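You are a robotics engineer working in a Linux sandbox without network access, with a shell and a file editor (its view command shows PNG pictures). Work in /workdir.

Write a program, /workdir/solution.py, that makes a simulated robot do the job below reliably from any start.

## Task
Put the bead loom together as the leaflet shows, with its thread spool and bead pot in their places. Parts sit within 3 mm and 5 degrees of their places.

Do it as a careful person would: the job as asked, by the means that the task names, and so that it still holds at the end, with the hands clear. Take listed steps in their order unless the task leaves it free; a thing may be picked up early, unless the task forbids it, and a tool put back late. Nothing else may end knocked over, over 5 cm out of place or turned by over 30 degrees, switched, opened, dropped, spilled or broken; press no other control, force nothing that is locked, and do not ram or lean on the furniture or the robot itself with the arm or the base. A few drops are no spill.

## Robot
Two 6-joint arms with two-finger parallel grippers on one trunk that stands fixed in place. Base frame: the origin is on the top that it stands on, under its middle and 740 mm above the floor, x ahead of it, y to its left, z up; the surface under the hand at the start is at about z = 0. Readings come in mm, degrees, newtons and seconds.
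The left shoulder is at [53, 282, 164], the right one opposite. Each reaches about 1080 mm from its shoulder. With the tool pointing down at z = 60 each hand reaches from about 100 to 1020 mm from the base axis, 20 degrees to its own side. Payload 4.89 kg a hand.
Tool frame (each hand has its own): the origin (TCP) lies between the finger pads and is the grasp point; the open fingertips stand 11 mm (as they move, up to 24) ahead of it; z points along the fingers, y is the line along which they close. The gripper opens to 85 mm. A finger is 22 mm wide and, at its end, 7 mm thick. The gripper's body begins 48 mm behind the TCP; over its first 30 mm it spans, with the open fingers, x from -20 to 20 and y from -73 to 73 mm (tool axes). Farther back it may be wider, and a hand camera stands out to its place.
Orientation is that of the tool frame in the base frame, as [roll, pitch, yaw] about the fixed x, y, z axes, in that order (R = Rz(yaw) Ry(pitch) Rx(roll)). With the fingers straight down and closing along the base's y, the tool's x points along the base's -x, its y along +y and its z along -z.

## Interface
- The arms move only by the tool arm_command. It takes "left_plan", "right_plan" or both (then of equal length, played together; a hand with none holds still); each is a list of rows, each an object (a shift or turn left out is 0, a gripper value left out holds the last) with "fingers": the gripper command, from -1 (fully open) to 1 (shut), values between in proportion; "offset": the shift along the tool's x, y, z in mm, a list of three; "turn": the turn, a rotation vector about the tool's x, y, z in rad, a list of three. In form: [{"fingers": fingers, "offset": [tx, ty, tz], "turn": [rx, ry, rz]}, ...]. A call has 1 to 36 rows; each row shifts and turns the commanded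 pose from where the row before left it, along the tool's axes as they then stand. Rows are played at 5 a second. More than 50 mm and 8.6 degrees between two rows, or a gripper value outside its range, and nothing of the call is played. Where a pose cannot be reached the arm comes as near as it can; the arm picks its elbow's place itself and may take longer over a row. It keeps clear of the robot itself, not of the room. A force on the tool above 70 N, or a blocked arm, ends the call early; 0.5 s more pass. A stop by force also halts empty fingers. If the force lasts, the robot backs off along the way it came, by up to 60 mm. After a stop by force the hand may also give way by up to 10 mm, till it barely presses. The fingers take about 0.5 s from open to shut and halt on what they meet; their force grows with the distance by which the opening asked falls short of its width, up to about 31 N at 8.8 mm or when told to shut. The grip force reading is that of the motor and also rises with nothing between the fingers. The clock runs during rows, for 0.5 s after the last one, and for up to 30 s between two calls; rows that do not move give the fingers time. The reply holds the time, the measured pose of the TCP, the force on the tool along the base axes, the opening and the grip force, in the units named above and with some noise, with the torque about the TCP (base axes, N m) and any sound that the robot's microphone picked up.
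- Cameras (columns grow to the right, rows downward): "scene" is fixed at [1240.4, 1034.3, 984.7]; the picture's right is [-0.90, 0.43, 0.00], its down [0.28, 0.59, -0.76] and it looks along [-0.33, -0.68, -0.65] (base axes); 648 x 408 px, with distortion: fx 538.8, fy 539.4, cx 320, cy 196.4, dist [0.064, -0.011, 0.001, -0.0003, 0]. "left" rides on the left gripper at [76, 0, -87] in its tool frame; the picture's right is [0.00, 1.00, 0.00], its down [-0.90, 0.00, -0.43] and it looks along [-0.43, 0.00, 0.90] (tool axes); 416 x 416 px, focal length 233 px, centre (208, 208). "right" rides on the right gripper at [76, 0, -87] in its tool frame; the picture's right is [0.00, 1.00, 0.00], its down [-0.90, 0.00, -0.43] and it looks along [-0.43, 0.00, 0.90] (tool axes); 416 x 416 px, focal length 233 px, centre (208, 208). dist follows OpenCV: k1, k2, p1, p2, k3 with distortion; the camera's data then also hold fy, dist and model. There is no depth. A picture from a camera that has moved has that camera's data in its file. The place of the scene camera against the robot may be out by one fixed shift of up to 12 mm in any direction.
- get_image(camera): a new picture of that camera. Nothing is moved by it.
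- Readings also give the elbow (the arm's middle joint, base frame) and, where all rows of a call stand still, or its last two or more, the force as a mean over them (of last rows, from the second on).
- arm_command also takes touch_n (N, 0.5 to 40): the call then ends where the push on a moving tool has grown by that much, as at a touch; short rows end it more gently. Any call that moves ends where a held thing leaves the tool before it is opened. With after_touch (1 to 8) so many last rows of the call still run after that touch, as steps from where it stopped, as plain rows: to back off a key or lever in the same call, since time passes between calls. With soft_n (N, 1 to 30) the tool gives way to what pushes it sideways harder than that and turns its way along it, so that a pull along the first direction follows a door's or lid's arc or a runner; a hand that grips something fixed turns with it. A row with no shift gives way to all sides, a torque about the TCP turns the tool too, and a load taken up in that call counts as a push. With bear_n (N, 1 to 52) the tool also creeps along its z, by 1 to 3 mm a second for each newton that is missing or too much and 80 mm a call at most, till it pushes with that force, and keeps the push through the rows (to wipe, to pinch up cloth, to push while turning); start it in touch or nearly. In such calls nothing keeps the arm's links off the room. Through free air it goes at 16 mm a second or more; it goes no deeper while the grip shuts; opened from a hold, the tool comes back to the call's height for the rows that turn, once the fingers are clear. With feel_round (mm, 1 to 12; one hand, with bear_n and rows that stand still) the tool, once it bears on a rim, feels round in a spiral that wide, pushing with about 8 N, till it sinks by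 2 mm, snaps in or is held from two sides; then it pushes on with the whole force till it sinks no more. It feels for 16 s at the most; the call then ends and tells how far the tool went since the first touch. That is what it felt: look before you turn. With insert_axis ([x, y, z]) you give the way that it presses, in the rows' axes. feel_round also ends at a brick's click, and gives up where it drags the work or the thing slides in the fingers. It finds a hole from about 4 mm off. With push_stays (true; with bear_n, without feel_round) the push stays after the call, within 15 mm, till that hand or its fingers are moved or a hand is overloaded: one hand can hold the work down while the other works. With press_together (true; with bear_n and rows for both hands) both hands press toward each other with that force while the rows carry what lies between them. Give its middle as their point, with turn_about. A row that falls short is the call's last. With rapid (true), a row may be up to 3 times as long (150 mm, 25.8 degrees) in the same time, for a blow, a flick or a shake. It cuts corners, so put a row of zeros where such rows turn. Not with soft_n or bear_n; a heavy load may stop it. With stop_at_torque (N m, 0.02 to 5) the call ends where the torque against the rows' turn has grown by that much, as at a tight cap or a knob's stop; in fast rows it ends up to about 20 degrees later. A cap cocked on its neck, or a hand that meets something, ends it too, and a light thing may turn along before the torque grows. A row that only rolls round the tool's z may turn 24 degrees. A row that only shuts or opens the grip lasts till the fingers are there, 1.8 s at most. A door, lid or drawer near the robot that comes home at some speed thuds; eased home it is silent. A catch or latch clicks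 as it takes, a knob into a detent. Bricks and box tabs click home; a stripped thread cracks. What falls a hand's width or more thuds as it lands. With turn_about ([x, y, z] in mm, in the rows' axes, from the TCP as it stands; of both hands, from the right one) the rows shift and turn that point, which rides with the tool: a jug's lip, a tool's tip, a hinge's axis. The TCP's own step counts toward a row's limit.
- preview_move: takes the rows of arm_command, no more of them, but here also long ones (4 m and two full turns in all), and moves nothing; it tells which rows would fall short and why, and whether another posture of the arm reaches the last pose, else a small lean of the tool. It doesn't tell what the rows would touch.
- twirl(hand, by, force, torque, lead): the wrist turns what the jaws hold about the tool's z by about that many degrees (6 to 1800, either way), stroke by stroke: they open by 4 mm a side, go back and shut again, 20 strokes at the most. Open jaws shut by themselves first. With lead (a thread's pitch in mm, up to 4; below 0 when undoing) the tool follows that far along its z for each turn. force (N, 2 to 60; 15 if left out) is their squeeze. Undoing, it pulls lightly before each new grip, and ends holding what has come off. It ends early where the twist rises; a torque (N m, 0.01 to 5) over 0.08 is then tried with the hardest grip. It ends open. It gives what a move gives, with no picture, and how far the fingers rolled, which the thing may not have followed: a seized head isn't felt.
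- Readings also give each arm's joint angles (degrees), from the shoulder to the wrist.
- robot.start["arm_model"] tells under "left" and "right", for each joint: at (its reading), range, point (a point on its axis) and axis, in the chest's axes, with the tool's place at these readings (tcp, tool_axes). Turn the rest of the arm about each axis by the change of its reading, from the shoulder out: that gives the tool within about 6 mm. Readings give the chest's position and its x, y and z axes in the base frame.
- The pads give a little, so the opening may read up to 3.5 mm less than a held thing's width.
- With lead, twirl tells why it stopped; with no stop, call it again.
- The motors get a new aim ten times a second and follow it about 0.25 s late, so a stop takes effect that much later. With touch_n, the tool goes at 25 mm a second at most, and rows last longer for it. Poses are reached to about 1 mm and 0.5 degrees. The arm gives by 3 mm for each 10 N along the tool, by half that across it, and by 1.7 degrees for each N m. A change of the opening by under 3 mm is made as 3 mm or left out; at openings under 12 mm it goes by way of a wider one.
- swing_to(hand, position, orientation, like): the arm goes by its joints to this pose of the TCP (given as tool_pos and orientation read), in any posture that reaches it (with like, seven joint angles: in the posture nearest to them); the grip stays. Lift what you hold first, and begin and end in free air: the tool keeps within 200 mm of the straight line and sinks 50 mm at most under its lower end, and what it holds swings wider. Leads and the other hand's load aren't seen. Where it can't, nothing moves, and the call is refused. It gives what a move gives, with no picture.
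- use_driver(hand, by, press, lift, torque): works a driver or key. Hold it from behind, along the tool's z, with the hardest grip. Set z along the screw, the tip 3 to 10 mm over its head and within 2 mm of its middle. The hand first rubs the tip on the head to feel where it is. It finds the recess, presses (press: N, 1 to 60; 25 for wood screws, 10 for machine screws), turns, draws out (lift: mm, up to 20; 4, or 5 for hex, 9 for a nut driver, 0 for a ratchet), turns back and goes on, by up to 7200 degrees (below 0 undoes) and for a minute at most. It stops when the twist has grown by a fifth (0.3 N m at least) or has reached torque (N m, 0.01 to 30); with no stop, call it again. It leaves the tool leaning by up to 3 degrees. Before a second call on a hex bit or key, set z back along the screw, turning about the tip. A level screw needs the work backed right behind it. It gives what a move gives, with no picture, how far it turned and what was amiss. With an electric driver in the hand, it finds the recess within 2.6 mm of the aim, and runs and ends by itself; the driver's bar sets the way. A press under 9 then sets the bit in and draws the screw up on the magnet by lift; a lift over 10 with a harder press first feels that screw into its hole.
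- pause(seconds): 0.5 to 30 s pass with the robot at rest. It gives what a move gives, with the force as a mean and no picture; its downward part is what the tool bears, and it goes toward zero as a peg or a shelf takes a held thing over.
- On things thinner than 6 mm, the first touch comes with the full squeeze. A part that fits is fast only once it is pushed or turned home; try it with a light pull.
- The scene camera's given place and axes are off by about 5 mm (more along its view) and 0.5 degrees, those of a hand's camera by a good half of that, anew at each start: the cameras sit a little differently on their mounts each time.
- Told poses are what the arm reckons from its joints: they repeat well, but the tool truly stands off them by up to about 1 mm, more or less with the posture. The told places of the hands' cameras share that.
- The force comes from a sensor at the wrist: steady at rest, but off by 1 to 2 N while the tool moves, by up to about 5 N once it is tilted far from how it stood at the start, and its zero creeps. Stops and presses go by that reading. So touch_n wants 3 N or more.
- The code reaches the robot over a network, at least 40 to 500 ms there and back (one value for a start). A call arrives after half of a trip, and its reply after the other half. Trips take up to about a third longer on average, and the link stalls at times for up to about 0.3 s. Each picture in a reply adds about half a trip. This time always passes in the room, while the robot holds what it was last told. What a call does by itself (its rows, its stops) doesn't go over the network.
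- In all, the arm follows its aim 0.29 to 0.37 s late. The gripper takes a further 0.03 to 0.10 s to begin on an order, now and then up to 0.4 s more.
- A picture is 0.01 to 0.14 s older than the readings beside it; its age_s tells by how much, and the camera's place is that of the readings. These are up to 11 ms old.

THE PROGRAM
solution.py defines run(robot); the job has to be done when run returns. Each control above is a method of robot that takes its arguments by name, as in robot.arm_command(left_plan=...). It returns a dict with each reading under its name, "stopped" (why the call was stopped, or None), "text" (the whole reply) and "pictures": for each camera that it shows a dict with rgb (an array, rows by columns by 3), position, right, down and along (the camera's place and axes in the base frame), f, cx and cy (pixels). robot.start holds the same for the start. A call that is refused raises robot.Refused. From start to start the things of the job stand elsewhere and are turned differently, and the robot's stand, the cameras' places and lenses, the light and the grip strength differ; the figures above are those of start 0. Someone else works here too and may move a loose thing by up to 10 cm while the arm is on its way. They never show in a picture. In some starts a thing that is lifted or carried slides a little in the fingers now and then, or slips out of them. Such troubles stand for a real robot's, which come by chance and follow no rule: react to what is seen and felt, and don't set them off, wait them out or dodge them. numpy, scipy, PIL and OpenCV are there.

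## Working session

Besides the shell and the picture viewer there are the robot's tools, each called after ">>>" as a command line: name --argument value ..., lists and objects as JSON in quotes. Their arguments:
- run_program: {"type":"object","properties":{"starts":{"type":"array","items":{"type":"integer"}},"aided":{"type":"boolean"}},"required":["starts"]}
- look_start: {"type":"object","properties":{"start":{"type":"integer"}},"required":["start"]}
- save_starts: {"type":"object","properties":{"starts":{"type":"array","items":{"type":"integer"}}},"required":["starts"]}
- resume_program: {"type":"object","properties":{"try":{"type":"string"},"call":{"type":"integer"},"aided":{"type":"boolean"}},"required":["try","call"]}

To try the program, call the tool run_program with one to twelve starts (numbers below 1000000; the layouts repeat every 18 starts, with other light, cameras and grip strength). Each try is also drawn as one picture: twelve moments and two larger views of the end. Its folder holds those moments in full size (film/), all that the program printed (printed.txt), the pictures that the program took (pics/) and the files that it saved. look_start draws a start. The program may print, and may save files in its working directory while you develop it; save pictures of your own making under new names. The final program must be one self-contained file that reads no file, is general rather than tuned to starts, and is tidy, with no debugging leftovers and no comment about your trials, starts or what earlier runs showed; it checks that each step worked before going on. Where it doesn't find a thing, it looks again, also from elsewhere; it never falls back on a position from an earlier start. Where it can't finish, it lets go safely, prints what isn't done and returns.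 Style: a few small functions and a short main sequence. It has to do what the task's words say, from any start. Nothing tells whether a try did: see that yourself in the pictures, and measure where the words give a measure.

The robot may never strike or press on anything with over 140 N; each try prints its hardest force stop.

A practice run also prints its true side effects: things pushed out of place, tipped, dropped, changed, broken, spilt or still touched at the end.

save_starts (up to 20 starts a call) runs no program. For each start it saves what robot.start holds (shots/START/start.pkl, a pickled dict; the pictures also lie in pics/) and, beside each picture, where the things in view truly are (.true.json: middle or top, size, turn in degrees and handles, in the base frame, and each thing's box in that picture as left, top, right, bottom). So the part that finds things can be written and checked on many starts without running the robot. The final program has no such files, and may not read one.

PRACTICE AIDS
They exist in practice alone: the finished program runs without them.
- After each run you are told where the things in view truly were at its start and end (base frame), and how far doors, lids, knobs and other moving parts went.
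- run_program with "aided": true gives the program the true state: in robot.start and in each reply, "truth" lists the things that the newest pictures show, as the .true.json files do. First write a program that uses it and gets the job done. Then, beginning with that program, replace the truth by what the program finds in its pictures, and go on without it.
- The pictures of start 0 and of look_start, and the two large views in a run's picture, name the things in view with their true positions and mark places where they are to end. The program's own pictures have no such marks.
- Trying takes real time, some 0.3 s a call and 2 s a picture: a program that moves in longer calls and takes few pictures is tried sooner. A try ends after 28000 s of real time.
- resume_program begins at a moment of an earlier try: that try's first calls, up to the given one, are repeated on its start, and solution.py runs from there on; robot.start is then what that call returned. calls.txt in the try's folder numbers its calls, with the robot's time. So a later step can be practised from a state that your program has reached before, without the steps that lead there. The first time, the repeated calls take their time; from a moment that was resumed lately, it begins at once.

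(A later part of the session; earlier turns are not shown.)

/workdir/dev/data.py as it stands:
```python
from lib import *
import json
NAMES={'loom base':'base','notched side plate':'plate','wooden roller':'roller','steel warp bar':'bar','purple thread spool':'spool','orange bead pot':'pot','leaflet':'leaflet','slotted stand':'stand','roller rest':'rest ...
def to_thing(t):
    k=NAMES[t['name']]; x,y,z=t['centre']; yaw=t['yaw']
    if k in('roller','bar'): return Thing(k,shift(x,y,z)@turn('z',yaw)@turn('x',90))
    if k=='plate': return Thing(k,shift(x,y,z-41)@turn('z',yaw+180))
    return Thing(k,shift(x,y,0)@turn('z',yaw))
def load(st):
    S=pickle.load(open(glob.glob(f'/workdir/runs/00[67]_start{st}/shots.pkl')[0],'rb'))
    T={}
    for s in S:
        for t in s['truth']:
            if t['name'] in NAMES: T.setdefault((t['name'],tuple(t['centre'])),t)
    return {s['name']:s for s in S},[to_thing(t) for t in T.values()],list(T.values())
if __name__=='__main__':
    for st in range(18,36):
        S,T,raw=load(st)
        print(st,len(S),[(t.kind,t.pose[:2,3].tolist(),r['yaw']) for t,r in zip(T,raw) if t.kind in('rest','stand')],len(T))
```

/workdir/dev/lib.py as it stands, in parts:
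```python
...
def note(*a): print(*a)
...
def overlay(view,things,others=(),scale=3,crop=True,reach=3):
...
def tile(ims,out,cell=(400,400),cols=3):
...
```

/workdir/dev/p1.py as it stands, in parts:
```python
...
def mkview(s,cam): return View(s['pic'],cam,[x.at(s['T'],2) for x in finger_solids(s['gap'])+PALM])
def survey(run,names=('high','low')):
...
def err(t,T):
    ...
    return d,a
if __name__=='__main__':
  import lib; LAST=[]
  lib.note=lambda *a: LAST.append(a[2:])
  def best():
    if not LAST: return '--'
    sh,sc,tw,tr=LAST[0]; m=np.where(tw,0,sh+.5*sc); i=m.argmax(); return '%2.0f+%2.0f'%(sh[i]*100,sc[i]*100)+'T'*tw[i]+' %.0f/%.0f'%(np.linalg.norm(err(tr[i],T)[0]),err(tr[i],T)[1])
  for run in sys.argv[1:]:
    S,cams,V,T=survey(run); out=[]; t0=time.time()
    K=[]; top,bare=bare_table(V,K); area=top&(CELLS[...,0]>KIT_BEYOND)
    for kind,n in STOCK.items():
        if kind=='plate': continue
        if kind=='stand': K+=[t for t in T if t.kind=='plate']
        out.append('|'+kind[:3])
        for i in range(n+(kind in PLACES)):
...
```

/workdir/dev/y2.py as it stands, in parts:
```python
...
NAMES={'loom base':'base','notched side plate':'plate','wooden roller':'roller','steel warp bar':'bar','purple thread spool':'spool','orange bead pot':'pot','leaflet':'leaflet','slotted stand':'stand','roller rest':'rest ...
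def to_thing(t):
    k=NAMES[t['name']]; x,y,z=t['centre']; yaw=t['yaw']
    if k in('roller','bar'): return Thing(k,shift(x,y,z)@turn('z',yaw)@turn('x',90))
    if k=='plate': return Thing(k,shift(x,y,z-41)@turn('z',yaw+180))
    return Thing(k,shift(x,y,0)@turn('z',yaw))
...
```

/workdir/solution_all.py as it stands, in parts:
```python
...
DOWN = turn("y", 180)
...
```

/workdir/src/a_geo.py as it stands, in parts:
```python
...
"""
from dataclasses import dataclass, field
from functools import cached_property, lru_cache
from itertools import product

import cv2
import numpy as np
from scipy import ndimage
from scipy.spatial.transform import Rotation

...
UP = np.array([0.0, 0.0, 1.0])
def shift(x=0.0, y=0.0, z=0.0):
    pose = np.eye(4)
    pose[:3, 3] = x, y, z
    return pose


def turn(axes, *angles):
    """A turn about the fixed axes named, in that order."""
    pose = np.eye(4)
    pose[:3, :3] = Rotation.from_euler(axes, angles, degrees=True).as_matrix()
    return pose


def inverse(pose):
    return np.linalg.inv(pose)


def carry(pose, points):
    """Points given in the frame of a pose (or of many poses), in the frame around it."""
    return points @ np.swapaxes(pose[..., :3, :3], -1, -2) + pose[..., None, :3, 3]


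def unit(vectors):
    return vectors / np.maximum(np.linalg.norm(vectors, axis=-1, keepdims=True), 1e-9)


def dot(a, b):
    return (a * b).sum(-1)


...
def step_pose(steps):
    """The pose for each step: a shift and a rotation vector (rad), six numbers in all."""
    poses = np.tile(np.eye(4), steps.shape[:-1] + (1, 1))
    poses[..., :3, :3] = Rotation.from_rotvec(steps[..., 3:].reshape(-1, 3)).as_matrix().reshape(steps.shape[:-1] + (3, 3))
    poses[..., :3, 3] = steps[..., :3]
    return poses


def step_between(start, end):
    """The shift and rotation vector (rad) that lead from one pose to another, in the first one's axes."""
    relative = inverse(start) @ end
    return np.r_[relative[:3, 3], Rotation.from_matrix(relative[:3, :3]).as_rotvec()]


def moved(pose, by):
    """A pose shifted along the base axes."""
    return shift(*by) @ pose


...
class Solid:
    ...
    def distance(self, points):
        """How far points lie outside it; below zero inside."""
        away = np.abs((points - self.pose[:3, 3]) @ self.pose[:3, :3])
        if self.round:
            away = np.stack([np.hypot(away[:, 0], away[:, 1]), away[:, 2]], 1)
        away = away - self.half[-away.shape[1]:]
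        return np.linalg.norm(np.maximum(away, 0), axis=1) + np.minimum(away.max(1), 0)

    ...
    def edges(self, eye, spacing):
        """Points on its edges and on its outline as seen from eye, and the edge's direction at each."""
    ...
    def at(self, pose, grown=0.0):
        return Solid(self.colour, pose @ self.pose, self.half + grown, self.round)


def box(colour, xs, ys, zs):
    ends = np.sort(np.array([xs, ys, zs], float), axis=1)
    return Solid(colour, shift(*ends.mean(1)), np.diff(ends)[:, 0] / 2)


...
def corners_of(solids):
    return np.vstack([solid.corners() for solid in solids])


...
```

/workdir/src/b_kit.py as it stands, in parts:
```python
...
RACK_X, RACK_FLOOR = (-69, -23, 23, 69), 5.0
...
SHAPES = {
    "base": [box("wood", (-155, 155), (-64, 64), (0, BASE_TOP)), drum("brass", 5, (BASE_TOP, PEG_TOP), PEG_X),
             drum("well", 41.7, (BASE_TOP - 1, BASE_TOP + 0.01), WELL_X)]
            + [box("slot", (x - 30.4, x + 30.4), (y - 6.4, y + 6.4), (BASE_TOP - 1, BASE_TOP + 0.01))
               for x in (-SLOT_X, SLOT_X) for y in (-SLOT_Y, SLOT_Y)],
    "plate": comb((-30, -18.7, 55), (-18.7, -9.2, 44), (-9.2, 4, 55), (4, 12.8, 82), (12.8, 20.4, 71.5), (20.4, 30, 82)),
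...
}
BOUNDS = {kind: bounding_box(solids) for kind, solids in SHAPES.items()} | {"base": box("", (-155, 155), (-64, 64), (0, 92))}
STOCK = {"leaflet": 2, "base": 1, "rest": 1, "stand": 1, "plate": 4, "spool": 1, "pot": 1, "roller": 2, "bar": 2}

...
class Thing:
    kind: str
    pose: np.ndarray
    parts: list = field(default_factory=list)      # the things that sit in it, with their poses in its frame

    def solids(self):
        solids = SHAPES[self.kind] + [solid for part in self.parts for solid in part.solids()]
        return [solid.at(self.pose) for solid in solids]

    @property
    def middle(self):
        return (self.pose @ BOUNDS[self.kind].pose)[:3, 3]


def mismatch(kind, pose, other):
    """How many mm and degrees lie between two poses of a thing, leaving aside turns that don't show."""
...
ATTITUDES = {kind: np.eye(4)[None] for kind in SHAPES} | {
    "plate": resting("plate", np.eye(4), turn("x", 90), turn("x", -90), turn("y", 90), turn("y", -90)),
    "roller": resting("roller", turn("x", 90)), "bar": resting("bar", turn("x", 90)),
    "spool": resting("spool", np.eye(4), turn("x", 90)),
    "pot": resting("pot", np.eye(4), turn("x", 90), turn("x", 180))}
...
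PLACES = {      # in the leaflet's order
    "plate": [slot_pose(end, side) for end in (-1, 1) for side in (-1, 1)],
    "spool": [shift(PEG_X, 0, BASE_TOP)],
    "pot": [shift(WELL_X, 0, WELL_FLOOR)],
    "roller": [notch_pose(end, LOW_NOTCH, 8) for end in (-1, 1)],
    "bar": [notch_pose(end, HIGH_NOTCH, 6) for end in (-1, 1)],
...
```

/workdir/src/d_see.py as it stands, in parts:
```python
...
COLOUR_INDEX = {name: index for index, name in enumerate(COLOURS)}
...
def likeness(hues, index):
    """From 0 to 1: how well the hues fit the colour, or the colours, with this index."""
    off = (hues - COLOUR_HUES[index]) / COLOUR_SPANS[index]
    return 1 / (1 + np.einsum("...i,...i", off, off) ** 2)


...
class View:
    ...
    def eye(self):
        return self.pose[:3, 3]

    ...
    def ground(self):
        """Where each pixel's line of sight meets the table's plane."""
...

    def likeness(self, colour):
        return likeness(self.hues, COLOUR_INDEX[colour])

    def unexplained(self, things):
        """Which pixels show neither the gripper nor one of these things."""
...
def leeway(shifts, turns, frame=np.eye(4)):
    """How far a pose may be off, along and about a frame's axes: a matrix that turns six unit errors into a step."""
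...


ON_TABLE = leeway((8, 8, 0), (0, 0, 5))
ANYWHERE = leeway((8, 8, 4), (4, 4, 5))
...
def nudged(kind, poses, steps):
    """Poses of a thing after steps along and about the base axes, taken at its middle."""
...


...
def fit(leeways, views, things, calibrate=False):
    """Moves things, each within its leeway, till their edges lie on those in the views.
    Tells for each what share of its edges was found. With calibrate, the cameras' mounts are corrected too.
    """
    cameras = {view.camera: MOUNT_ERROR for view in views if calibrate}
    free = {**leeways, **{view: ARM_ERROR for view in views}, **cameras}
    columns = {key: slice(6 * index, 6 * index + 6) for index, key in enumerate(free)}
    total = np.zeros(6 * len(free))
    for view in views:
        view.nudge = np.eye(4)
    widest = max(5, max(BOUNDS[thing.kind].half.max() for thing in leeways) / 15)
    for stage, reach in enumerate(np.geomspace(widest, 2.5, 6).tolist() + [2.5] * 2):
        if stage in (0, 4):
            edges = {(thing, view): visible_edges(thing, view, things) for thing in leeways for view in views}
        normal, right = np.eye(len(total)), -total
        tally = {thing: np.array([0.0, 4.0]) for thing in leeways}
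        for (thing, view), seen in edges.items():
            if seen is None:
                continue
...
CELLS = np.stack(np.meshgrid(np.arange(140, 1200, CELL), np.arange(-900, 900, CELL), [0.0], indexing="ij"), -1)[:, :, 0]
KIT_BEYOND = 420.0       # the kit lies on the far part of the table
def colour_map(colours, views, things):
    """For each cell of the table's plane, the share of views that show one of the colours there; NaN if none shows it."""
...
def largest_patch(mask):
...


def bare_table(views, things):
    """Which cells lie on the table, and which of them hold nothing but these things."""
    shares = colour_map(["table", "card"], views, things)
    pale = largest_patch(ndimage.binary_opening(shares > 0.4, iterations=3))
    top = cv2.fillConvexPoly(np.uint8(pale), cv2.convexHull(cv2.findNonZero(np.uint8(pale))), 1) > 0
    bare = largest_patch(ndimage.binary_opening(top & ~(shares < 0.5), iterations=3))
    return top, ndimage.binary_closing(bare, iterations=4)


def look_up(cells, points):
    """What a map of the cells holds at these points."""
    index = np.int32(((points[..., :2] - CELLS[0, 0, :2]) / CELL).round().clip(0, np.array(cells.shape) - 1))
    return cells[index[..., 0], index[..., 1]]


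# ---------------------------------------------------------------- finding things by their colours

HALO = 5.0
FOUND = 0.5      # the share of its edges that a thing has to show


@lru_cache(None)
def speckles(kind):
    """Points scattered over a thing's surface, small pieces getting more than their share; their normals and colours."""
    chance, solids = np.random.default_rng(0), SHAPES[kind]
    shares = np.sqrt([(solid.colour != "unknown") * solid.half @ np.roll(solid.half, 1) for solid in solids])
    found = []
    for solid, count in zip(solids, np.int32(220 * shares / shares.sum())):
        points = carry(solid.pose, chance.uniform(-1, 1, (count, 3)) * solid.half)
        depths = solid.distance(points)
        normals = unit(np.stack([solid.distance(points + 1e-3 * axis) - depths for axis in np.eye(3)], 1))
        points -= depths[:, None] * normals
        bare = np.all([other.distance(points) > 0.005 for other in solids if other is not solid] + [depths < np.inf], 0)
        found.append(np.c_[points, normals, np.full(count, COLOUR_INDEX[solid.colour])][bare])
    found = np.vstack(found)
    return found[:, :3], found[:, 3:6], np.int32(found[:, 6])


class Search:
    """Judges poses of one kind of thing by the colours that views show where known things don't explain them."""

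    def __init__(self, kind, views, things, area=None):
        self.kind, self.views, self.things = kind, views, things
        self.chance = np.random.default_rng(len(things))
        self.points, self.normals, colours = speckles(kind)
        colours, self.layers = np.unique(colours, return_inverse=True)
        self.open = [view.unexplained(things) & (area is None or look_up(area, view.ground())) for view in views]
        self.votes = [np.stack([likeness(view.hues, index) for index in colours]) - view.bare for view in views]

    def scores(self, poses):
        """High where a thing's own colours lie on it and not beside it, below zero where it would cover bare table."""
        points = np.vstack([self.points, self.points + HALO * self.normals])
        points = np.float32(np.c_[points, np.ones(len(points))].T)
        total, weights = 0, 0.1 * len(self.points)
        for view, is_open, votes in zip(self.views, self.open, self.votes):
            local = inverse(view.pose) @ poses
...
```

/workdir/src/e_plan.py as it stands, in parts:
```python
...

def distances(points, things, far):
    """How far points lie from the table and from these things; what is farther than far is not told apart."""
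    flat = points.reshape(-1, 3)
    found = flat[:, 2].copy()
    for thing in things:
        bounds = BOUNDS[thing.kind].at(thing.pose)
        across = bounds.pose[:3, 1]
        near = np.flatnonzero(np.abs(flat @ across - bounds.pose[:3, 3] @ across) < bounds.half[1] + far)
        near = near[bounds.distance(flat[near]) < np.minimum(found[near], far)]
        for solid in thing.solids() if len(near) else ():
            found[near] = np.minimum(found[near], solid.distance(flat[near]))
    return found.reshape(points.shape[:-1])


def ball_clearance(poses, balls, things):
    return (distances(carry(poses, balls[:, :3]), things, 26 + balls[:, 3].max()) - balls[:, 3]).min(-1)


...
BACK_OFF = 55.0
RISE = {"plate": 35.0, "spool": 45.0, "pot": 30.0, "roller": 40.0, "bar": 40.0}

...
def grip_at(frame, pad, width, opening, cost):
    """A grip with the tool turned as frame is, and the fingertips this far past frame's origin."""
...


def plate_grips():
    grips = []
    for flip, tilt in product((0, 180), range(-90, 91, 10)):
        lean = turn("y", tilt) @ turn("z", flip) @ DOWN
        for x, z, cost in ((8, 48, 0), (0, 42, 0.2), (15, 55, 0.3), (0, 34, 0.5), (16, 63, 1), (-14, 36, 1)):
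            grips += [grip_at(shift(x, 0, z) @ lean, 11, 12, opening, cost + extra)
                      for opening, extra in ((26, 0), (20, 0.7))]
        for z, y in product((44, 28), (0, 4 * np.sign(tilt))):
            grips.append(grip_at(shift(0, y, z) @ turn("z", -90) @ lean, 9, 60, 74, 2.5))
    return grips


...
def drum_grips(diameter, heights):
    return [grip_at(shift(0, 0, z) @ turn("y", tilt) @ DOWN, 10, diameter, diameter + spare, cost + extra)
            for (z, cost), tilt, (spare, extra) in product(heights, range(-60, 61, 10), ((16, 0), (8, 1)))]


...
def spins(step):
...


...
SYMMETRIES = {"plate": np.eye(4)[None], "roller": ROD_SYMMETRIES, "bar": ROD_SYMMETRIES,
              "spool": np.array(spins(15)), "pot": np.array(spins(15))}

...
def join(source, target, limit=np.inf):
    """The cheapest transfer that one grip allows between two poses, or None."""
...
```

```bash
cd /workdir; python3 - <<'EOF'
p='src/b_kit.py'; s=open(p).read()
s=s.replace(''' | {"base": box("", (-155, 155), (-64, 64), (0, 92))}''','')
s=s.replace('''STOCK = {"leaflet": 2, "base": 1,''','''STOCK = {"base": 1, "leaflet": 2,''')
s=s.replace('''    parts: list = field(default_factory=list)      # the things that sit in it, with their poses in its frame
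''','''    parts: list = field(default_factory=list)      # things that are sought together with it, posed in its frame
''')
s+='''RACK = [shift(x, 0, RACK_FLOOR) @ turn("z", angle) for angle in (90, -90) for x in RACK_X]
SEATS = {"base": PLACES, "stand": {"plate": RACK}}


def seats_in(holder, kind):
    return [holder.pose @ place for place in SEATS.get(holder.kind, {}).get(kind, [])]


def sits_at(part, seat):
    """Whether a part is in a seat. One that has not dropped in lies at least 7 mm off."""
    away, turned = mismatch(part.kind, part.pose, seat)
    return away < 4.5 and turned < 8


def distances(points, things, far):
    """How far points lie from the table and from these things; what is farther than far is not told apart."""
    flat = points.reshape(-1, 3)
    found = flat[:, 2].copy()
    for thing in things:
        bounds = BOUNDS[thing.kind].at(thing.pose)
        across = bounds.pose[:3, 1]
        near = np.flatnonzero(np.abs(flat @ across - bounds.pose[:3, 3] @ across) < bounds.half[1] + far)
        near = near[bounds.distance(flat[near]) < np.minimum(found[near], far)]
        for solid in thing.solids() if len(near) else ():
            found[near] = np.minimum(found[near], solid.distance(flat[near]))
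    return found.reshape(points.shape[:-1])
'''
open(p,'w').write(s)

p='src/e_plan.py'; s=open(p).read()
i=s.index('def distances'); j=s.index('def ball_clearance'); s=s[:i]+s[j:]
s=s.replace('''RISE = {"plate": 35.0, "spool": 45.0, "pot": 30.0, "roller": 40.0, "bar": 40.0}''',
'''ENTRY = {"plate": 12.0, "spool": 32.0, "pot": 8.0, "roller": 18.0, "bar": 14.0}      # how deep each part goes into its seat
RISE = {kind: depth + 24 for kind, depth in ENTRY.items()}''')
s=s.replace('''        for z, y in product((44, 28), (0, 4 * np.sign(tilt))):
            grips.append(grip_at(shift(0, y, z) @ turn("z", -90) @ lean, 9, 60, 74, 2.5))
''','''        slant = np.radians(abs(tilt))
        clear_of_table = -np.sign(tilt) * (9 * np.sin(slant) + 11 * np.cos(slant) - 4)
        for z, (y, cost) in product((44, 28), ((0, 2.5), (clear_of_table, 3.5))):
            grips.append(grip_at(shift(0, y, z) @ turn("z", -90) @ lean, 9, 60, 74, cost))
''')
s=s.replace('range(-60, 61, 10), ((16, 0)','range(-150, 151, 10), ((16, 0)')
s=s.replace('''              "spool": np.array(spins(15)), "pot": np.array(spins(15))}''','''              "spool": np.array([spin @ flip for spin in spins(15) for flip in (np.eye(4), shift(0, 0, 38) @ DOWN)]),
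              "pot": np.array(spins(15))}''')
open(p,'w').write(s)

p='src/d_see.py'; s=open(p).read()
i=s.index('def bare_table'); j=s.index('def look_up')
s=s[:i]+'''def table_top(views):
    """Which cells lie on the table."""
    pale = np.uint8(largest_patch(ndimage.binary_opening(colour_map(["table", "card"], views, []) > 0.4, iterations=3)))
    return cv2.fillConvexPoly(pale, cv2.convexHull(cv2.findNonZero(pale)), 1) > 0


def open_ground(top, views, things):
    """Which cells hold nothing but these things: on the table, or beside it over the floor."""
    bare = largest_patch(ndimage.binary_opening(top & ~(colour_map(["table", "card"], views, things) < 0.5), iterations=3))
    floor = ndimage.binary_opening(~top & (colour_map(["floor"], views, things) > 0.4), iterations=7)
    return ndimage.binary_closing(bare | floor, iterations=4)


def ground_clearance(things):
    """How far each cell lies from the nearest of these things, as seen from above."""
    cells = CELLS.reshape(-1, 3)
    away = [BOUNDS[thing.kind].at(thing.pose).distance(cells + thing.middle * UP) for thing in things]
    return np.min(away, 0).reshape(CELLS.shape[:2])


'''+s[j:]
i=s.index('# ---------------------------------------------------------------- finding things by their colours')
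s=s[:i]+'''# ---------------------------------------------------------------- finding things

HALO = 5.0
FOUND, CERTAIN = 0.6, 0.9      # merits of a fit, which count the edges found and the colours met


def speckles(solids):
    """Points scattered over a shape, small pieces getting more than their share; their normals and colours."""
    chance = np.random.default_rng(0)
    shares = np.sqrt([(solid.colour != "unknown") * solid.half @ np.roll(solid.half, 1) for solid in solids])
    found = []
    for solid, count in zip(solids, np.int32(260 * shares / shares.sum())):
        points = carry(solid.pose, chance.uniform(-1, 1, (count, 3)) * solid.half)
        depths = solid.distance(points)
        normals = unit(np.stack([solid.distance(points + 1e-3 * axis) - depths for axis in np.eye(3)], 1))
        points -= depths[:, None] * normals
        bare = np.all([other.distance(points) > (-1 if other is solid else 0.005) for other in solids], 0)
        found.append(np.c_[points, normals, np.full(count, COLOUR_INDEX[solid.colour])][bare])
    found = np.vstack(found)
    return found[:, :3], found[:, 3:6], np.int32(found[:, 6])


class Search:
    """Looks for a thing in views, by the colours that the other things don't explain and then by its edges."""

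    def __init__(self, model, views, others, area=None):
        self.model, self.kind, self.views, self.others = model, model.kind, views, others
        self.chance = np.random.default_rng(len(others))
        self.size = BOUNDS[self.kind].half.max()
        self.points, self.normals, colours = speckles(replace(model, pose=np.eye(4)).solids())
        colours, self.layers = np.unique(colours, return_inverse=True)
        self.open = [view.unexplained(others) & (area is None or look_up(area, view.ground())) for view in views]
        self.votes = [np.stack([likeness(view.hues, index) for index in colours]) - view.bare for view in views]

    def scores(self, poses):
        """High where the thing's own colours lie on it and not beside it, below zero where it would cover bare table."""
        points = np.vstack([self.points, self.points + HALO * self.normals])
        points = np.float32(np.c_[points, np.ones(len(points))].T)
        total, weights = 0, 0.1 * len(self.points)
        for view, is_open, votes in zip(self.views, self.open, self.votes):
            local = inverse(view.pose) @ poses
            x, y, depth = (np.float32(view.lens @ local[:, :3]) @ points).reshape(len(poses), 3, 2, -1).transpose(1, 2, 0, 3)
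            x, y = (np.int32((value / np.maximum(depth, 1)).clip(0, limit - 1) + 0.5) for value, limit in zip((x, y), view.size))
            shown = (x > 0) & (x < view.size[0] - 1) & (y > 0) & (y < view.size[1] - 1) & (depth > 1) & is_open[y, x]
            towards = unit(np.einsum("nij,ni->nj", local[:, :3, :3], -(local @ BOUNDS[self.kind].pose[:, 3])[:, :3]))
            weight = np.maximum(np.float32(towards) @ np.float32(self.normals.T), 0) * shown.all(0)
            on, beside = votes[self.layers, y, x]
            total, weights = total + dot(weight, on - 0.5 * np.maximum(beside, 0)), weights + weight.sum(1)
        return total / weights

    def guesses(self, count, propped):
        """Poses that put some point of the thing on some pixel of its colour: on the table, or propped up."""
        poses, grounds = [np.zeros((0, 4, 4))], [view.ground() for view in self.views]
        for layer in set(self.layers):
            spots = [ground[is_open & (votes[layer] > 0.5)] for ground, is_open, votes in zip(grounds, self.open, self.votes)]
            sights = np.vstack([np.c_[each, view.eye - each] for each, view in zip(spots, self.views)])
            share = int(count * np.mean(self.layers == layer)) if len(sights) else 0
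            spots, rays = np.hsplit(self.chance.choice(sights, share), 2)
            batch = step_pose(np.outer(self.chance.uniform(0, 2 * np.pi, share), np.r_[0, 0, 0, UP]))
            batch = batch @ self.chance.choice(ATTITUDES[self.kind], share)
            if propped:
                tilts = self.chance.normal(size=(share, 2)) * self.chance.choice([0, 0.1, 0.5], (share, 1))
                heights = self.chance.choice([5, 5, 10, 20, 20, 35, 55, 80], share)
                batch = nudged(self.kind, batch, np.c_[np.outer(heights, UP), tilts, np.zeros(share)])
            points = carry(batch, self.chance.choice(self.points[self.layers == layer], share)[:, None])[:, 0]
            batch[:, :3, 3] += spots + rays * points[:, 2:] / rays[:, 2:] - points
            poses.append(batch)
        return np.vstack(poses)

    def climb(self, poses, spread):
        """The best poses that random steps find near these, best first and without repeats."""
        for scale in np.geomspace(1.5, 0.15, 10):
            steps = scale * self.chance.normal(size=(len(poses), 28, 6)) * (self.chance.random((len(poses), 28, 6)) < 0.6)
            steps[:, 0] = 0
            trials = nudged(self.kind, poses[:, None], steps @ spread.T)
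            scores = self.scores(trials.reshape(-1, 4, 4)).reshape(trials.shape[:2])
            poses, scores = trials[np.arange(len(poses)), scores.argmax(1)], scores.max(1)
        distinct = []
        for pose in poses[np.argsort(-scores)][:(scores > 0.5 * scores.max()).sum()]:
            if all(max(mismatch(self.kind, pose, other)) > max(12, self.size / 5) for other in distinct):
                distinct.append(pose)
        return distinct

    def fitted(self, pose, spread):
        """The merit of fitting the thing's edges from this pose, and the pose that comes of it."""
        trial = replace(self.model, pose=pose)
        share = fit({trial: spread}, self.views, self.others)[trial]
        buried = np.mean(distances(carry(trial.pose, self.points - 2 * self.normals), self.others, 0) < -0.5) > 0.5
        note("    fit", self.kind, trial.middle, round(share, 2), self.scores(trial.pose[None]), buried)
        return 0 if buried else share + 0.5 * self.scores(trial.pose[None])[0], trial.pose

    def best_fit(self, poses, spread):
        """The best of the fits from these poses; a second try along the thing's length frees one that caught short."""
        if not len(poses):
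            return 0, None
        best = max((self.fitted(pose, spread) for pose in poses), key=itemgetter(0))
        along = np.eye(3)[BOUNDS[self.kind].half.argmax()] * self.size / 6
        slide = spread @ np.linalg.pinv(spread) @ np.r_[best[1][:3, :3] @ along, 0, 0, 0]
        retries = [self.fitted(moved(best[1], sign * slide[:3]), spread) for sign in (-1, 1) if best[0] < 1.05]
        return max([best] + retries, key=itemgetter(0))


def with_about_turns(kind, poses):
    """Adds the poses turned end for end, for things whose colours hardly tell the ends apart."""
    return list(poses) + [pose @ turn("z", 180) for pose in poses if kind in ("base", "stand", "leaflet", "plate")]


def find(model, views, others, area):
    """The pose in which the views show a thing anywhere in the area, or None."""
    search = Search(model, views, others, None if model.kind == "leaflet" else area)
    seats = [seat for other in others for seat in seats_in(other, model.kind)]
    best = search.best_fit([seat for seat in seats if search.scores(seat[None]) > 0.1], ANYWHERE)
    for propped, spread, handicap in ((False, ON_TABLE, 0), (True, ANYWHERE, 0.06))[:1 + (model.kind in PLACES)]:
        poses = search.guesses(8000 * (best[0] < CERTAIN), propped)
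        poses = poses[look_up(area, poses @ BOUNDS[model.kind].pose[:, 3])]
        if len(poses):
            wide = spread * ([max(1, search.size / 50)] * 3 + [2] * 3)
            poses = search.climb(poses[np.argsort(-search.scores(poses))[:24]], wide)[:4]
            merit, pose = search.best_fit(with_about_turns(model.kind, poses), spread)
            best = max(best, (merit - handicap, pose), key=itemgetter(0))
    note("  find", model.kind, round(best[0], 2), best[1])
    return best[1] if best[0] > FOUND else None


def locate(model, views, others, spread, also=()):
    """The pose in which the views show a thing near where it is expected, or None."""
    search = Search(model, views, others)
    merit, pose = search.best_fit([model.pose, *also] + search.climb(np.tile(model.pose, (4, 1, 1)), spread)[:1], spread)
    if SHAPES[model.kind][0].round:
        pose = pose @ step_pose(-step_between(model.pose, pose) * np.r_[0, 0, 0, UP])
    note("  locate", model.kind, round(merit, 2), pose)
    return pose if merit > FOUND else None
'''
open(p,'w').write(s)

p='src/a_geo.py'; s=open(p).read()
s=s.replace('from dataclasses import dataclass, field','from dataclasses import dataclass, field, replace').replace('from itertools import product\n','from itertools import product\nfrom operator import itemgetter\n')
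s=s.replace('from scipy import ndimage\n','from scipy import ndimage, sparse\nfrom scipy.sparse.csgraph import dijkstra\n')
open(p,'w').write(s)
EOF
cat > src/d_wroom.py <<'EOF'


# ---------------------------------------------------------------- what is where

class Room:
    """What is known of the table and the things on it."""

    def __init__(self):
        self.things = []
        self.top = self.ground = None      # the cells that lie on the table, and those that are open ground
        self.in_doubt = True

    def all(self, kind):
        return [thing for thing in self.things if thing.kind == kind]

    def besides(self, *left_out):
        return [thing for thing in self.things if thing not in left_out]

    def missing(self):
        return [kind for kind, count in STOCK.items() if len(self.all(kind)) < count]

    def riders(self, holder):
        """The parts that sit in a thing."""
        return [part for part in self.things if any(sits_at(part, seat) for seat in seats_in(holder, part.kind))]

    def open_work(self):
        """The first kind of part in the leaflet's order that isn't all in place: its loose parts and its empty seats."""
        for base, kind in product(self.all("base"), PLACES):
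            empty = [seat for seat in seats_in(base, kind) if not any(sits_at(part, seat) for part in self.all(kind))]
            if empty:
                return [part for part in self.all(kind) if part not in self.riders(base)], empty
        return [], []

    def recheck(self, thing, views, area=None):
        """Brings a thing and its riders up to date, seeking it in the area if it is gone. Tells whether it was found."""
        group = [thing] + self.riders(thing)
        model = replace(thing, parts=[Thing(part.kind, inverse(thing.pose) @ part.pose) for part in group[1:]])
        others = self.besides(*group)
        flat = thing.kind not in PLACES or abs(corners_of(thing.solids())[:, 2].min()) < 0.3
        turned = [thing.pose @ turn("z", 180)] * (thing.kind == "plate")
        pose = locate(model, views, others, ON_TABLE if flat else ANYWHERE, turned)
        if pose is None and area is not None:
            pose = find(model, views, others, area)
        if pose is None:
            return False
        motion = pose @ inverse(thing.pose)
        for member in group:
            member.pose = motion @ member.pose
        for seat in (seat for other in others for seat in seats_in(other, thing.kind)):
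            if sits_at(thing, seat):
                thing.pose = seat
        return True

    def discover(self, kind, views, area):
        """Adds a thing of this kind, and with the stand its plates. Tells whether there was one."""
        for parts in [[Thing("plate", place) for place in RACK[:4]]] * (kind == "stand") + [[]]:
            pose = find(Thing(kind, np.eye(4), parts), views, self.things, area)
            if pose is not None:
                self.things += [Thing(kind, pose)] + [Thing(part.kind, pose @ part.pose) for part in parts]
                return True
        return False

    def take_stock(self, views):
        """Checks all that is known against views of the whole table, and finds what is missing."""
        if self.top is None:
            self.top = table_top(views)
        area = self.top & (CELLS[..., 0] > KIT_BEYOND)
        for kind, count in STOCK.items():
            for thing in self.all(kind):
                if not self.recheck(thing, views, area) and kind in PLACES:
                    self.things.remove(thing)
            while len(self.all(kind)) < count and self.discover(kind, views, area):
                pass
            if kind == "base" and self.ground is None:
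                fit({base: ON_TABLE for base in self.all(kind)}, views, self.things, calibrate=True)
        if self.ground is None and len(self.all("leaflet")) == STOCK["leaflet"]:
            fit({thing: ON_TABLE for thing in self.things if thing.kind in ("base", "rest", "leaflet")},
                views, self.things, calibrate=True)
            self.ground = open_ground(self.top, views, self.things)
        self.in_doubt = False
EOF
sed -i 's/widest = max(5, max(BOUNDS\[thing.kind\].half.max() for thing in leeways) \/ 15)/widest = max([5] + [BOUNDS[thing.kind].half.max() \/ 15 for thing in leeways])/' src/d_see.py
python3 - <<'EOF'
p='/workdir/dev/p1.py'; s=open(p).read()
i=s.index("if __name__")
s=s[:i]+'''if __name__=='__main__':
  import lib; M=[]
  lib.note=lambda *a: M.append(a) if a[0] in('  find','  locate') else None
  for run in sys.argv[1:]:
    S,cams,V,T=survey(run); out=[]; t0=time.time(); M.clear()
    room=Room(); room.take_stock(V); last=None
    for _,kind,m,pose in M:
        if kind!=last: out.append('|'+kind[:3]); last=kind
        d,a=err(Thing(kind,pose),T) if pose is not None else (0,0)
        out.append('%.0f:%.0f/%.0f'%(100*m,np.linalg.norm(d),a)+'!!'*int(m<FOUND or np.linalg.norm(d)>6))
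    print(run[-2:],' '.join(out),'%.0fs'%(time.time()-t0),flush=True)
    pickle.dump((room.top,room.ground,[(t.kind,t.pose) for t in room.things],{h:(c.mount,c.grey) for h,c in cams.items()}),open(f'/tmp/room{run}.pkl','wb'))
'''
open(p,'w').write(s)
EOF
export OMP_NUM_THREADS=1; (python3 dev/p1.py 012_start{41,42,58,61} > /tmp/o1 2>&1 & python3 dev/p1.py 012_start{62,63,64,65} > /tmp/o2 2>&1; wait); cat /tmp/o1 /tmp/o2
```

```text
41 |bas 110:1/0 |lea 87:1/0 76:2/0 |res 87:4/0 |sta 110:0/0 |pla 110:1/1 109:1/1 111:1/1 112:1/0 |spo 104:0/0 |pot 105:2/0 |rol 103:1/0 96:2/0 |bar 79:3/0 18:984/77!! 40s
42 |bas 109:1/0 |lea 74:4/0 75:2/0 |res 85:1/0 |sta 107:2/1 |pla 110:1/1 104:3/2 106:2/1 107:2/0 |spo 106:1/0 |pot 99:1/0 |rol 97:1/0 94:1/0 |bar 88:1/0 75:0/0 40s
58 |bas 107:2/0 |lea 80:2/0 96:3/0 |res 88:2/0 |sta 111:1/0 |pla 114:2/1 111:2/1 113:2/1 111:2/1 |spo 116:1/0 |pot 88:3/7 |rol 98:1/0 97:2/0 |bar 94:2/1 75:3/0 39s
61 |bas 106:0/0 |lea 99:1/0 88:3/0 |res 80:4/0 |sta 112:2/0 |pla 93:4/3 100:1/1 104:2/1 115:2/1 |spo 103:1/0 |pot 104:1/0 |rol 106:1/0 100:1/0 |bar 96:6/1!! 88:1/0 39s
62 |bas 112:1/0 |lea 85:3/0 71:0/0 |res 91:1/0 |sta 112:1/0 |pla 116:2/2 113:1/1 111:1/1 111:1/0 |spo 108:1/0 |pot 91:1/0 |rol 96:2/0 93:1/0 |bar 88:1/0 40:539/8!! 44s
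63 |bas 109:2/0 |lea 93:1/0 85:3/0 |res 76:5/0 |sta 110:1/0 |pla 107:1/1 112:2/1 110:1/1 110:1/1 |spo 109:1/0 |pot 92:3/0 |rol 95:1/1 87:2/4 |bar 90:0/0 83:1/1 39s
64 |bas 110:1/0 |lea 88:1/0 86:4/0 |res 72:0/1 |sta 111:1/0 |pla 102:7/2!! 109:2/1 107:2/1 120:3/1 |spo 108:1/0 |pot 80:2/6 |rol 93:1/0 92:12/1!! |bar 89:1/1 77:3/5 42s
65 |bas 105:1/0 |lea 87:3/0 91:2/0 |res 96:1/0 |sta 114:2/0 |pla 83:1/1 90:8/2!! 107:1/0 117:2/1 |spo 114:1/0 |pot 87:1/6 |rol 102:1/0 98:2/0 |bar 106:1/0 94:6/0!! 39s
```

```bash
cd /workdir; export OMP_NUM_THREADS=1; python3 - <<'EOF'
p='src/d_see.py'; s=open(p).read()
s=s.replace('if best[0] < 1.05]','if best[0] < CERTAIN]')
s=s.replace('''    merit, pose = search.best_fit([model.pose, *also] + search.climb(np.tile(model.pose, (4, 1, 1)), spread)[:1], spread)
''','''    merit, pose = search.best_fit([model.pose, *also], spread)
    if merit < CERTAIN:
        nearby = search.climb(np.tile(model.pose, (6, 1, 1)), spread)[:2]
        merit, pose = max((merit, pose), search.best_fit(nearby, spread), key=itemgetter(0))
''')
open(p,'w').write(s)
EOF
cat > dev/p7.py <<'EOF'
import sys,time; sys.path.insert(0,'/workdir/dev')
from p1 import *
import lib; M=[]
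lib.note=lambda *a: M.append(a) if a[0] in('  find','  locate') else None
rng=np.random.default_rng(0)
from collections import defaultdict
R=defaultdict(list)
for run in sys.argv[1:]:
    S,cams,V,T=survey(run,('ov',))
    T=[t for t in T]; fit({t:ON_TABLE for t in T if t.kind in('base','rest')},V,T,True); fit({t:ON_TABLE for t in T if t.kind in('base','rest')},V,T,True)
    for k,s in enumerate(S):
        tag=[t for t in('pre','lifted','above','near','after') if s['name'].startswith(t)]
        if not tag or s['hand']=='scene': continue
        tag=tag[0]; kind=s['name'][len(tag):]
        if kind=='leaflet': continue
        v=mkview(s,cams[s['hand']]); TT=[to_thing(t) for t in s['truth'] if t['name'] in NAMES]
        c=[t for t in TT if t.kind==kind]
        if not c: continue
        tip=(s['T']@shift(0,0,55*(tag in('pre','after'))))[:3,3]
        t=min(c,key=lambda t:np.linalg.norm(t.middle-tip)); O=[x for x in TT if x is not t]
        if np.linalg.norm(t.middle-tip)>45: continue
        if s['held']:
            sp=leeway((4,0.4,4),(0.5,4,0.5),s['T']); m=Thing(kind,s['T']@s['held'][1])
        else:
            flat=abs(corners_of(t.solids())[:,2].min())<.3; sp=ON_TABLE if flat else ANYWHERE; m=Thing(kind,t.pose)
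        m.pose=nudged(kind,m.pose,sp@rng.normal(size=6)*.35)
        locate(m,[v],O,sp); _,_,merit,pose=M[-1]; f=Thing(kind,pose); d,a=err(f,[t]); o='%.0f:%.0f,%.0f/%.0f'%(100*merit,np.hypot(*d[:2]),d[2],a)
        if tag in('above','near'):
            room=Room(); room.things=O+[f]; b=room.all('base')[0]; tb=Thing('base',b.pose); b.pose=b.pose
            room.recheck(b,[v]); o+='(b%.0f:%.0f)'%(100*M[-1][2],np.linalg.norm(b.middle-tb.middle))
        R[kind,tag].append(o)
for k in sorted(R): print(*k,*R[k][::2 if k[0]=='plate' else 1])
EOF
(python3 dev/p7.py 011_start{36,37} > /tmp/o1 2>&1 & python3 dev/p7.py 011_start{38,42} > /tmp/o2 2>&1; wait); cat /tmp/o1 /tmp/o2
```

```text
bar above 85:1,-0/0(b98:1) 85:1,1/2(b85:3) 79:3,0/3(b89:2) 88:0,-1/2(b90:1)
bar after 93:1,1/3 64:4,3/4 80:7,4/0 90:1,-1/1
bar lifted 77:3,-3/3 74:2,1/2 82:1,-4/1 82:2,1/2
bar near 95:1,0/1(b96:1) 91:2,-0/2(b73:3) 79:3,-2/3(b83:2) 96:2,1/3(b86:1)
bar pre 75:1,0/0 83:3,0/0 92:1,-1/3 83:2,0/0
plate above 96:2,-1/1(b86:2) 97:1,0/1(b89:2) 96:5,1/1(b113:6) 92:5,0/0(b105:6)
plate after 102:2,0/1 100:3,1/1 68:5,1/7 95:7,13/8
plate lifted 96:1,-1/1 97:1,0/8 105:3,1/1 95:6,0/0
plate near 101:2,-1/1(b104:2) 99:0,0/2(b88:3) 91:6,1/2(b114:6) 98:5,1/4(b90:4)
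plate pre 105:2,2/1 105:2,-0/1 49:3,-4/14 90:3,3/4
pot after 0:5,0/0 0:3,0/0
pot near 92:5,27/6(b96:2) 87:6,28/6(b83:2)
pot pre 85:1,0/0 74:2,0/0
roller above 94:4,-1/2(b101:3) 70:1,-2/0(b78:3) 72:1,-3/1(b97:1)
roller after 95:4,-3/0 69:2,-5/7 97:1,-1/0
roller lifted 96:2,-4/1 68:1,-1/1 80:3,0/1
roller near 95:3,-2/1(b102:3) 69:0,-6/3(b76:3) 71:1,-2/1(b95:1)
roller pre 94:2,-4/2 94:4,-4/0 98:3,-1/1 96:1,-5/3
spool after 40:3,0/0 58:8,0/0
spool pre 95:2,0/0 78:3,0/0
bar above 80:0,0/1(b88:1) 77:2,6/4(b97:2) 91:2,2/4(b80:1)
bar after 83:1,2/2 82:2,-0/0 72:1,-5/4
bar lifted 94:1,0/2 88:3,-1/1 86:3,-6/8
bar near 92:0,-1/0(b81:1) 81:3,1/3(b95:1) 75:1,-2/6(b75:1)
bar pre 85:1,0/1 87:2,0/1 73:1,0/0 72:1,0/1
plate above 93:2,-1/1(b104:1) 95:4,2/11(b83:1) 92:1,-0/1(b90:1) 95:2,1/5(b113:1)
plate after 101:1,0/1 100:3,3/3 100:1,-0/1 97:1,1/1
plate lifted 99:1,-1/1 92:1,2/1 92:2,0/6 100:2,0/1
plate near 98:1,-1/1(b89:3) 90:1,-3/1(b70:1) 98:0,0/1(b89:1) 90:2,9/4(b86:1)
plate pre 105:1,1/1 105:2,3/4 107:4,-3/6 103:2,1/1
pot after 0:3,0/0 0:2,0/0
pot near 78:8,17/7(b70:1) 91:3,22/2(b76:2)
pot pre 71:3,0/0 91:2,0/0
roller above 74:2,-3/2(b93:1) 78:1,-4/4(b81:3) 64:3,-4/2(b83:2)
roller after 96:2,-2/1 85:2,-2/1 90:3,-2/0
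roller lifted 79:1,1/1 96:3,2/4 83:1,1/1
roller near 61:8,-15/11(b86:1) 79:2,-2/2(b85:3) 68:6,-7/5(b81:2)
roller pre 98:2,-3/2 99:2,-2/1 97:3,-2/1
spool after 61:19,0/0 40:17,0/0
spool pre 97:0,0/0 90:4,0/0
```

```bash
cd /workdir; export OMP_NUM_THREADS=1; python3 - <<'EOF'
p='dev/p7.py'; s=open(p).read()
s=s.replace("{t:ON_TABLE for t in T if t.kind in('base','rest')}","{t:ON_TABLE*.01 for t in T if t.kind in('base','rest','spool','pot')}")
s=s.replace("        if kind=='leaflet': continue","        if kind=='leaflet' or (kind in('pot','spool') and tag!='pre'): continue")
s=s.replace("        R[kind,tag].append(o)","        R[kind,tag].append(o)\n        if (np.linalg.norm(d)>3.5 or a>4.5): im=overlay(v,[f],O,2); cv2.putText(im,tag+o,(3,14),0,.5,(0,255,255),1); IM.append(im)")
s=s.replace("R=defaultdict(list)","R=defaultdict(list); IM=[]")
s+="tile(IM[:18],'/workdir/v/a%s.png'%sys.argv[1][-2:],(300,300),6)\n"
open(p,'w').write(s)
EOF
(python3 dev/p7.py 011_start{36,37} > /tmp/o1 2>&1 & python3 dev/p7.py 011_start{38,42} > /tmp/o2 2>&1; wait); cat /tmp/o1 /tmp/o2 | grep -v -E "lifted|above"
```

```text
bar after 95:1,2/2 79:3,-1/1 88:3,-4/1 94:2,3/4
bar near 96:1,-0/1(b94:1) 90:3,-2/4(b61:3) 87:1,-2/3(b82:1) 94:2,-0/2(b83:2)
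bar pre 74:0,0/0 76:3,0/1 87:3,-2/3 78:1,0/0
plate after 103:2,0/1 103:3,3/3 99:4,2/7 103:4,-1/0
plate near 94:2,3/1(b104:3) 98:1,0/2(b89:3) 92:4,5/5(b115:4) 99:3,-1/4(b89:2)
plate pre 105:2,2/1 100:2,3/2 98:2,0/1 93:3,2/3
pot pre 85:2,0/0 72:1,0/0
roller after 96:4,-3/1 93:1,-1/1 92:3,-2/0
roller near 97:3,-3/1(b102:3) 63:3,-6/3(b77:1) 66:5,-5/3(b91:3)
roller pre 96:3,-5/2 98:4,-3/1 98:1,-1/1 96:3,-5/3
spool pre 94:2,0/0 94:4,0/0
bar after 84:1,-0/1 77:6,4/2 67:2,2/2
bar near 87:0,-2/0(b82:0) 79:5,-0/4(b95:0) 77:1,-2/0(b76:2)
bar pre 85:1,0/0 84:1,0/1 70:2,0/1 64:1,0/0
plate after 101:1,-0/1 102:3,2/4 94:3,6/7 96:2,1/1
plate near 99:0,-1/1(b103:1) 94:2,2/2(b70:1) 99:1,-0/1(b89:2) 92:2,7/3(b87:1)
plate pre 102:2,1/1 107:4,2/4 93:2,1/1 104:0,1/1
pot pre 70:2,0/0 89:2,0/0
roller after 95:1,-3/1 80:1,-1/2 94:2,-3/2
roller near 67:0,-2/1(b91:1) 71:2,-3/2(b85:2) 66:4,-4/2(b87:1)
roller pre 99:2,-4/2 100:1,-2/0 97:2,-4/2
spool pre 107:2,0/0 90:4,0/0
```

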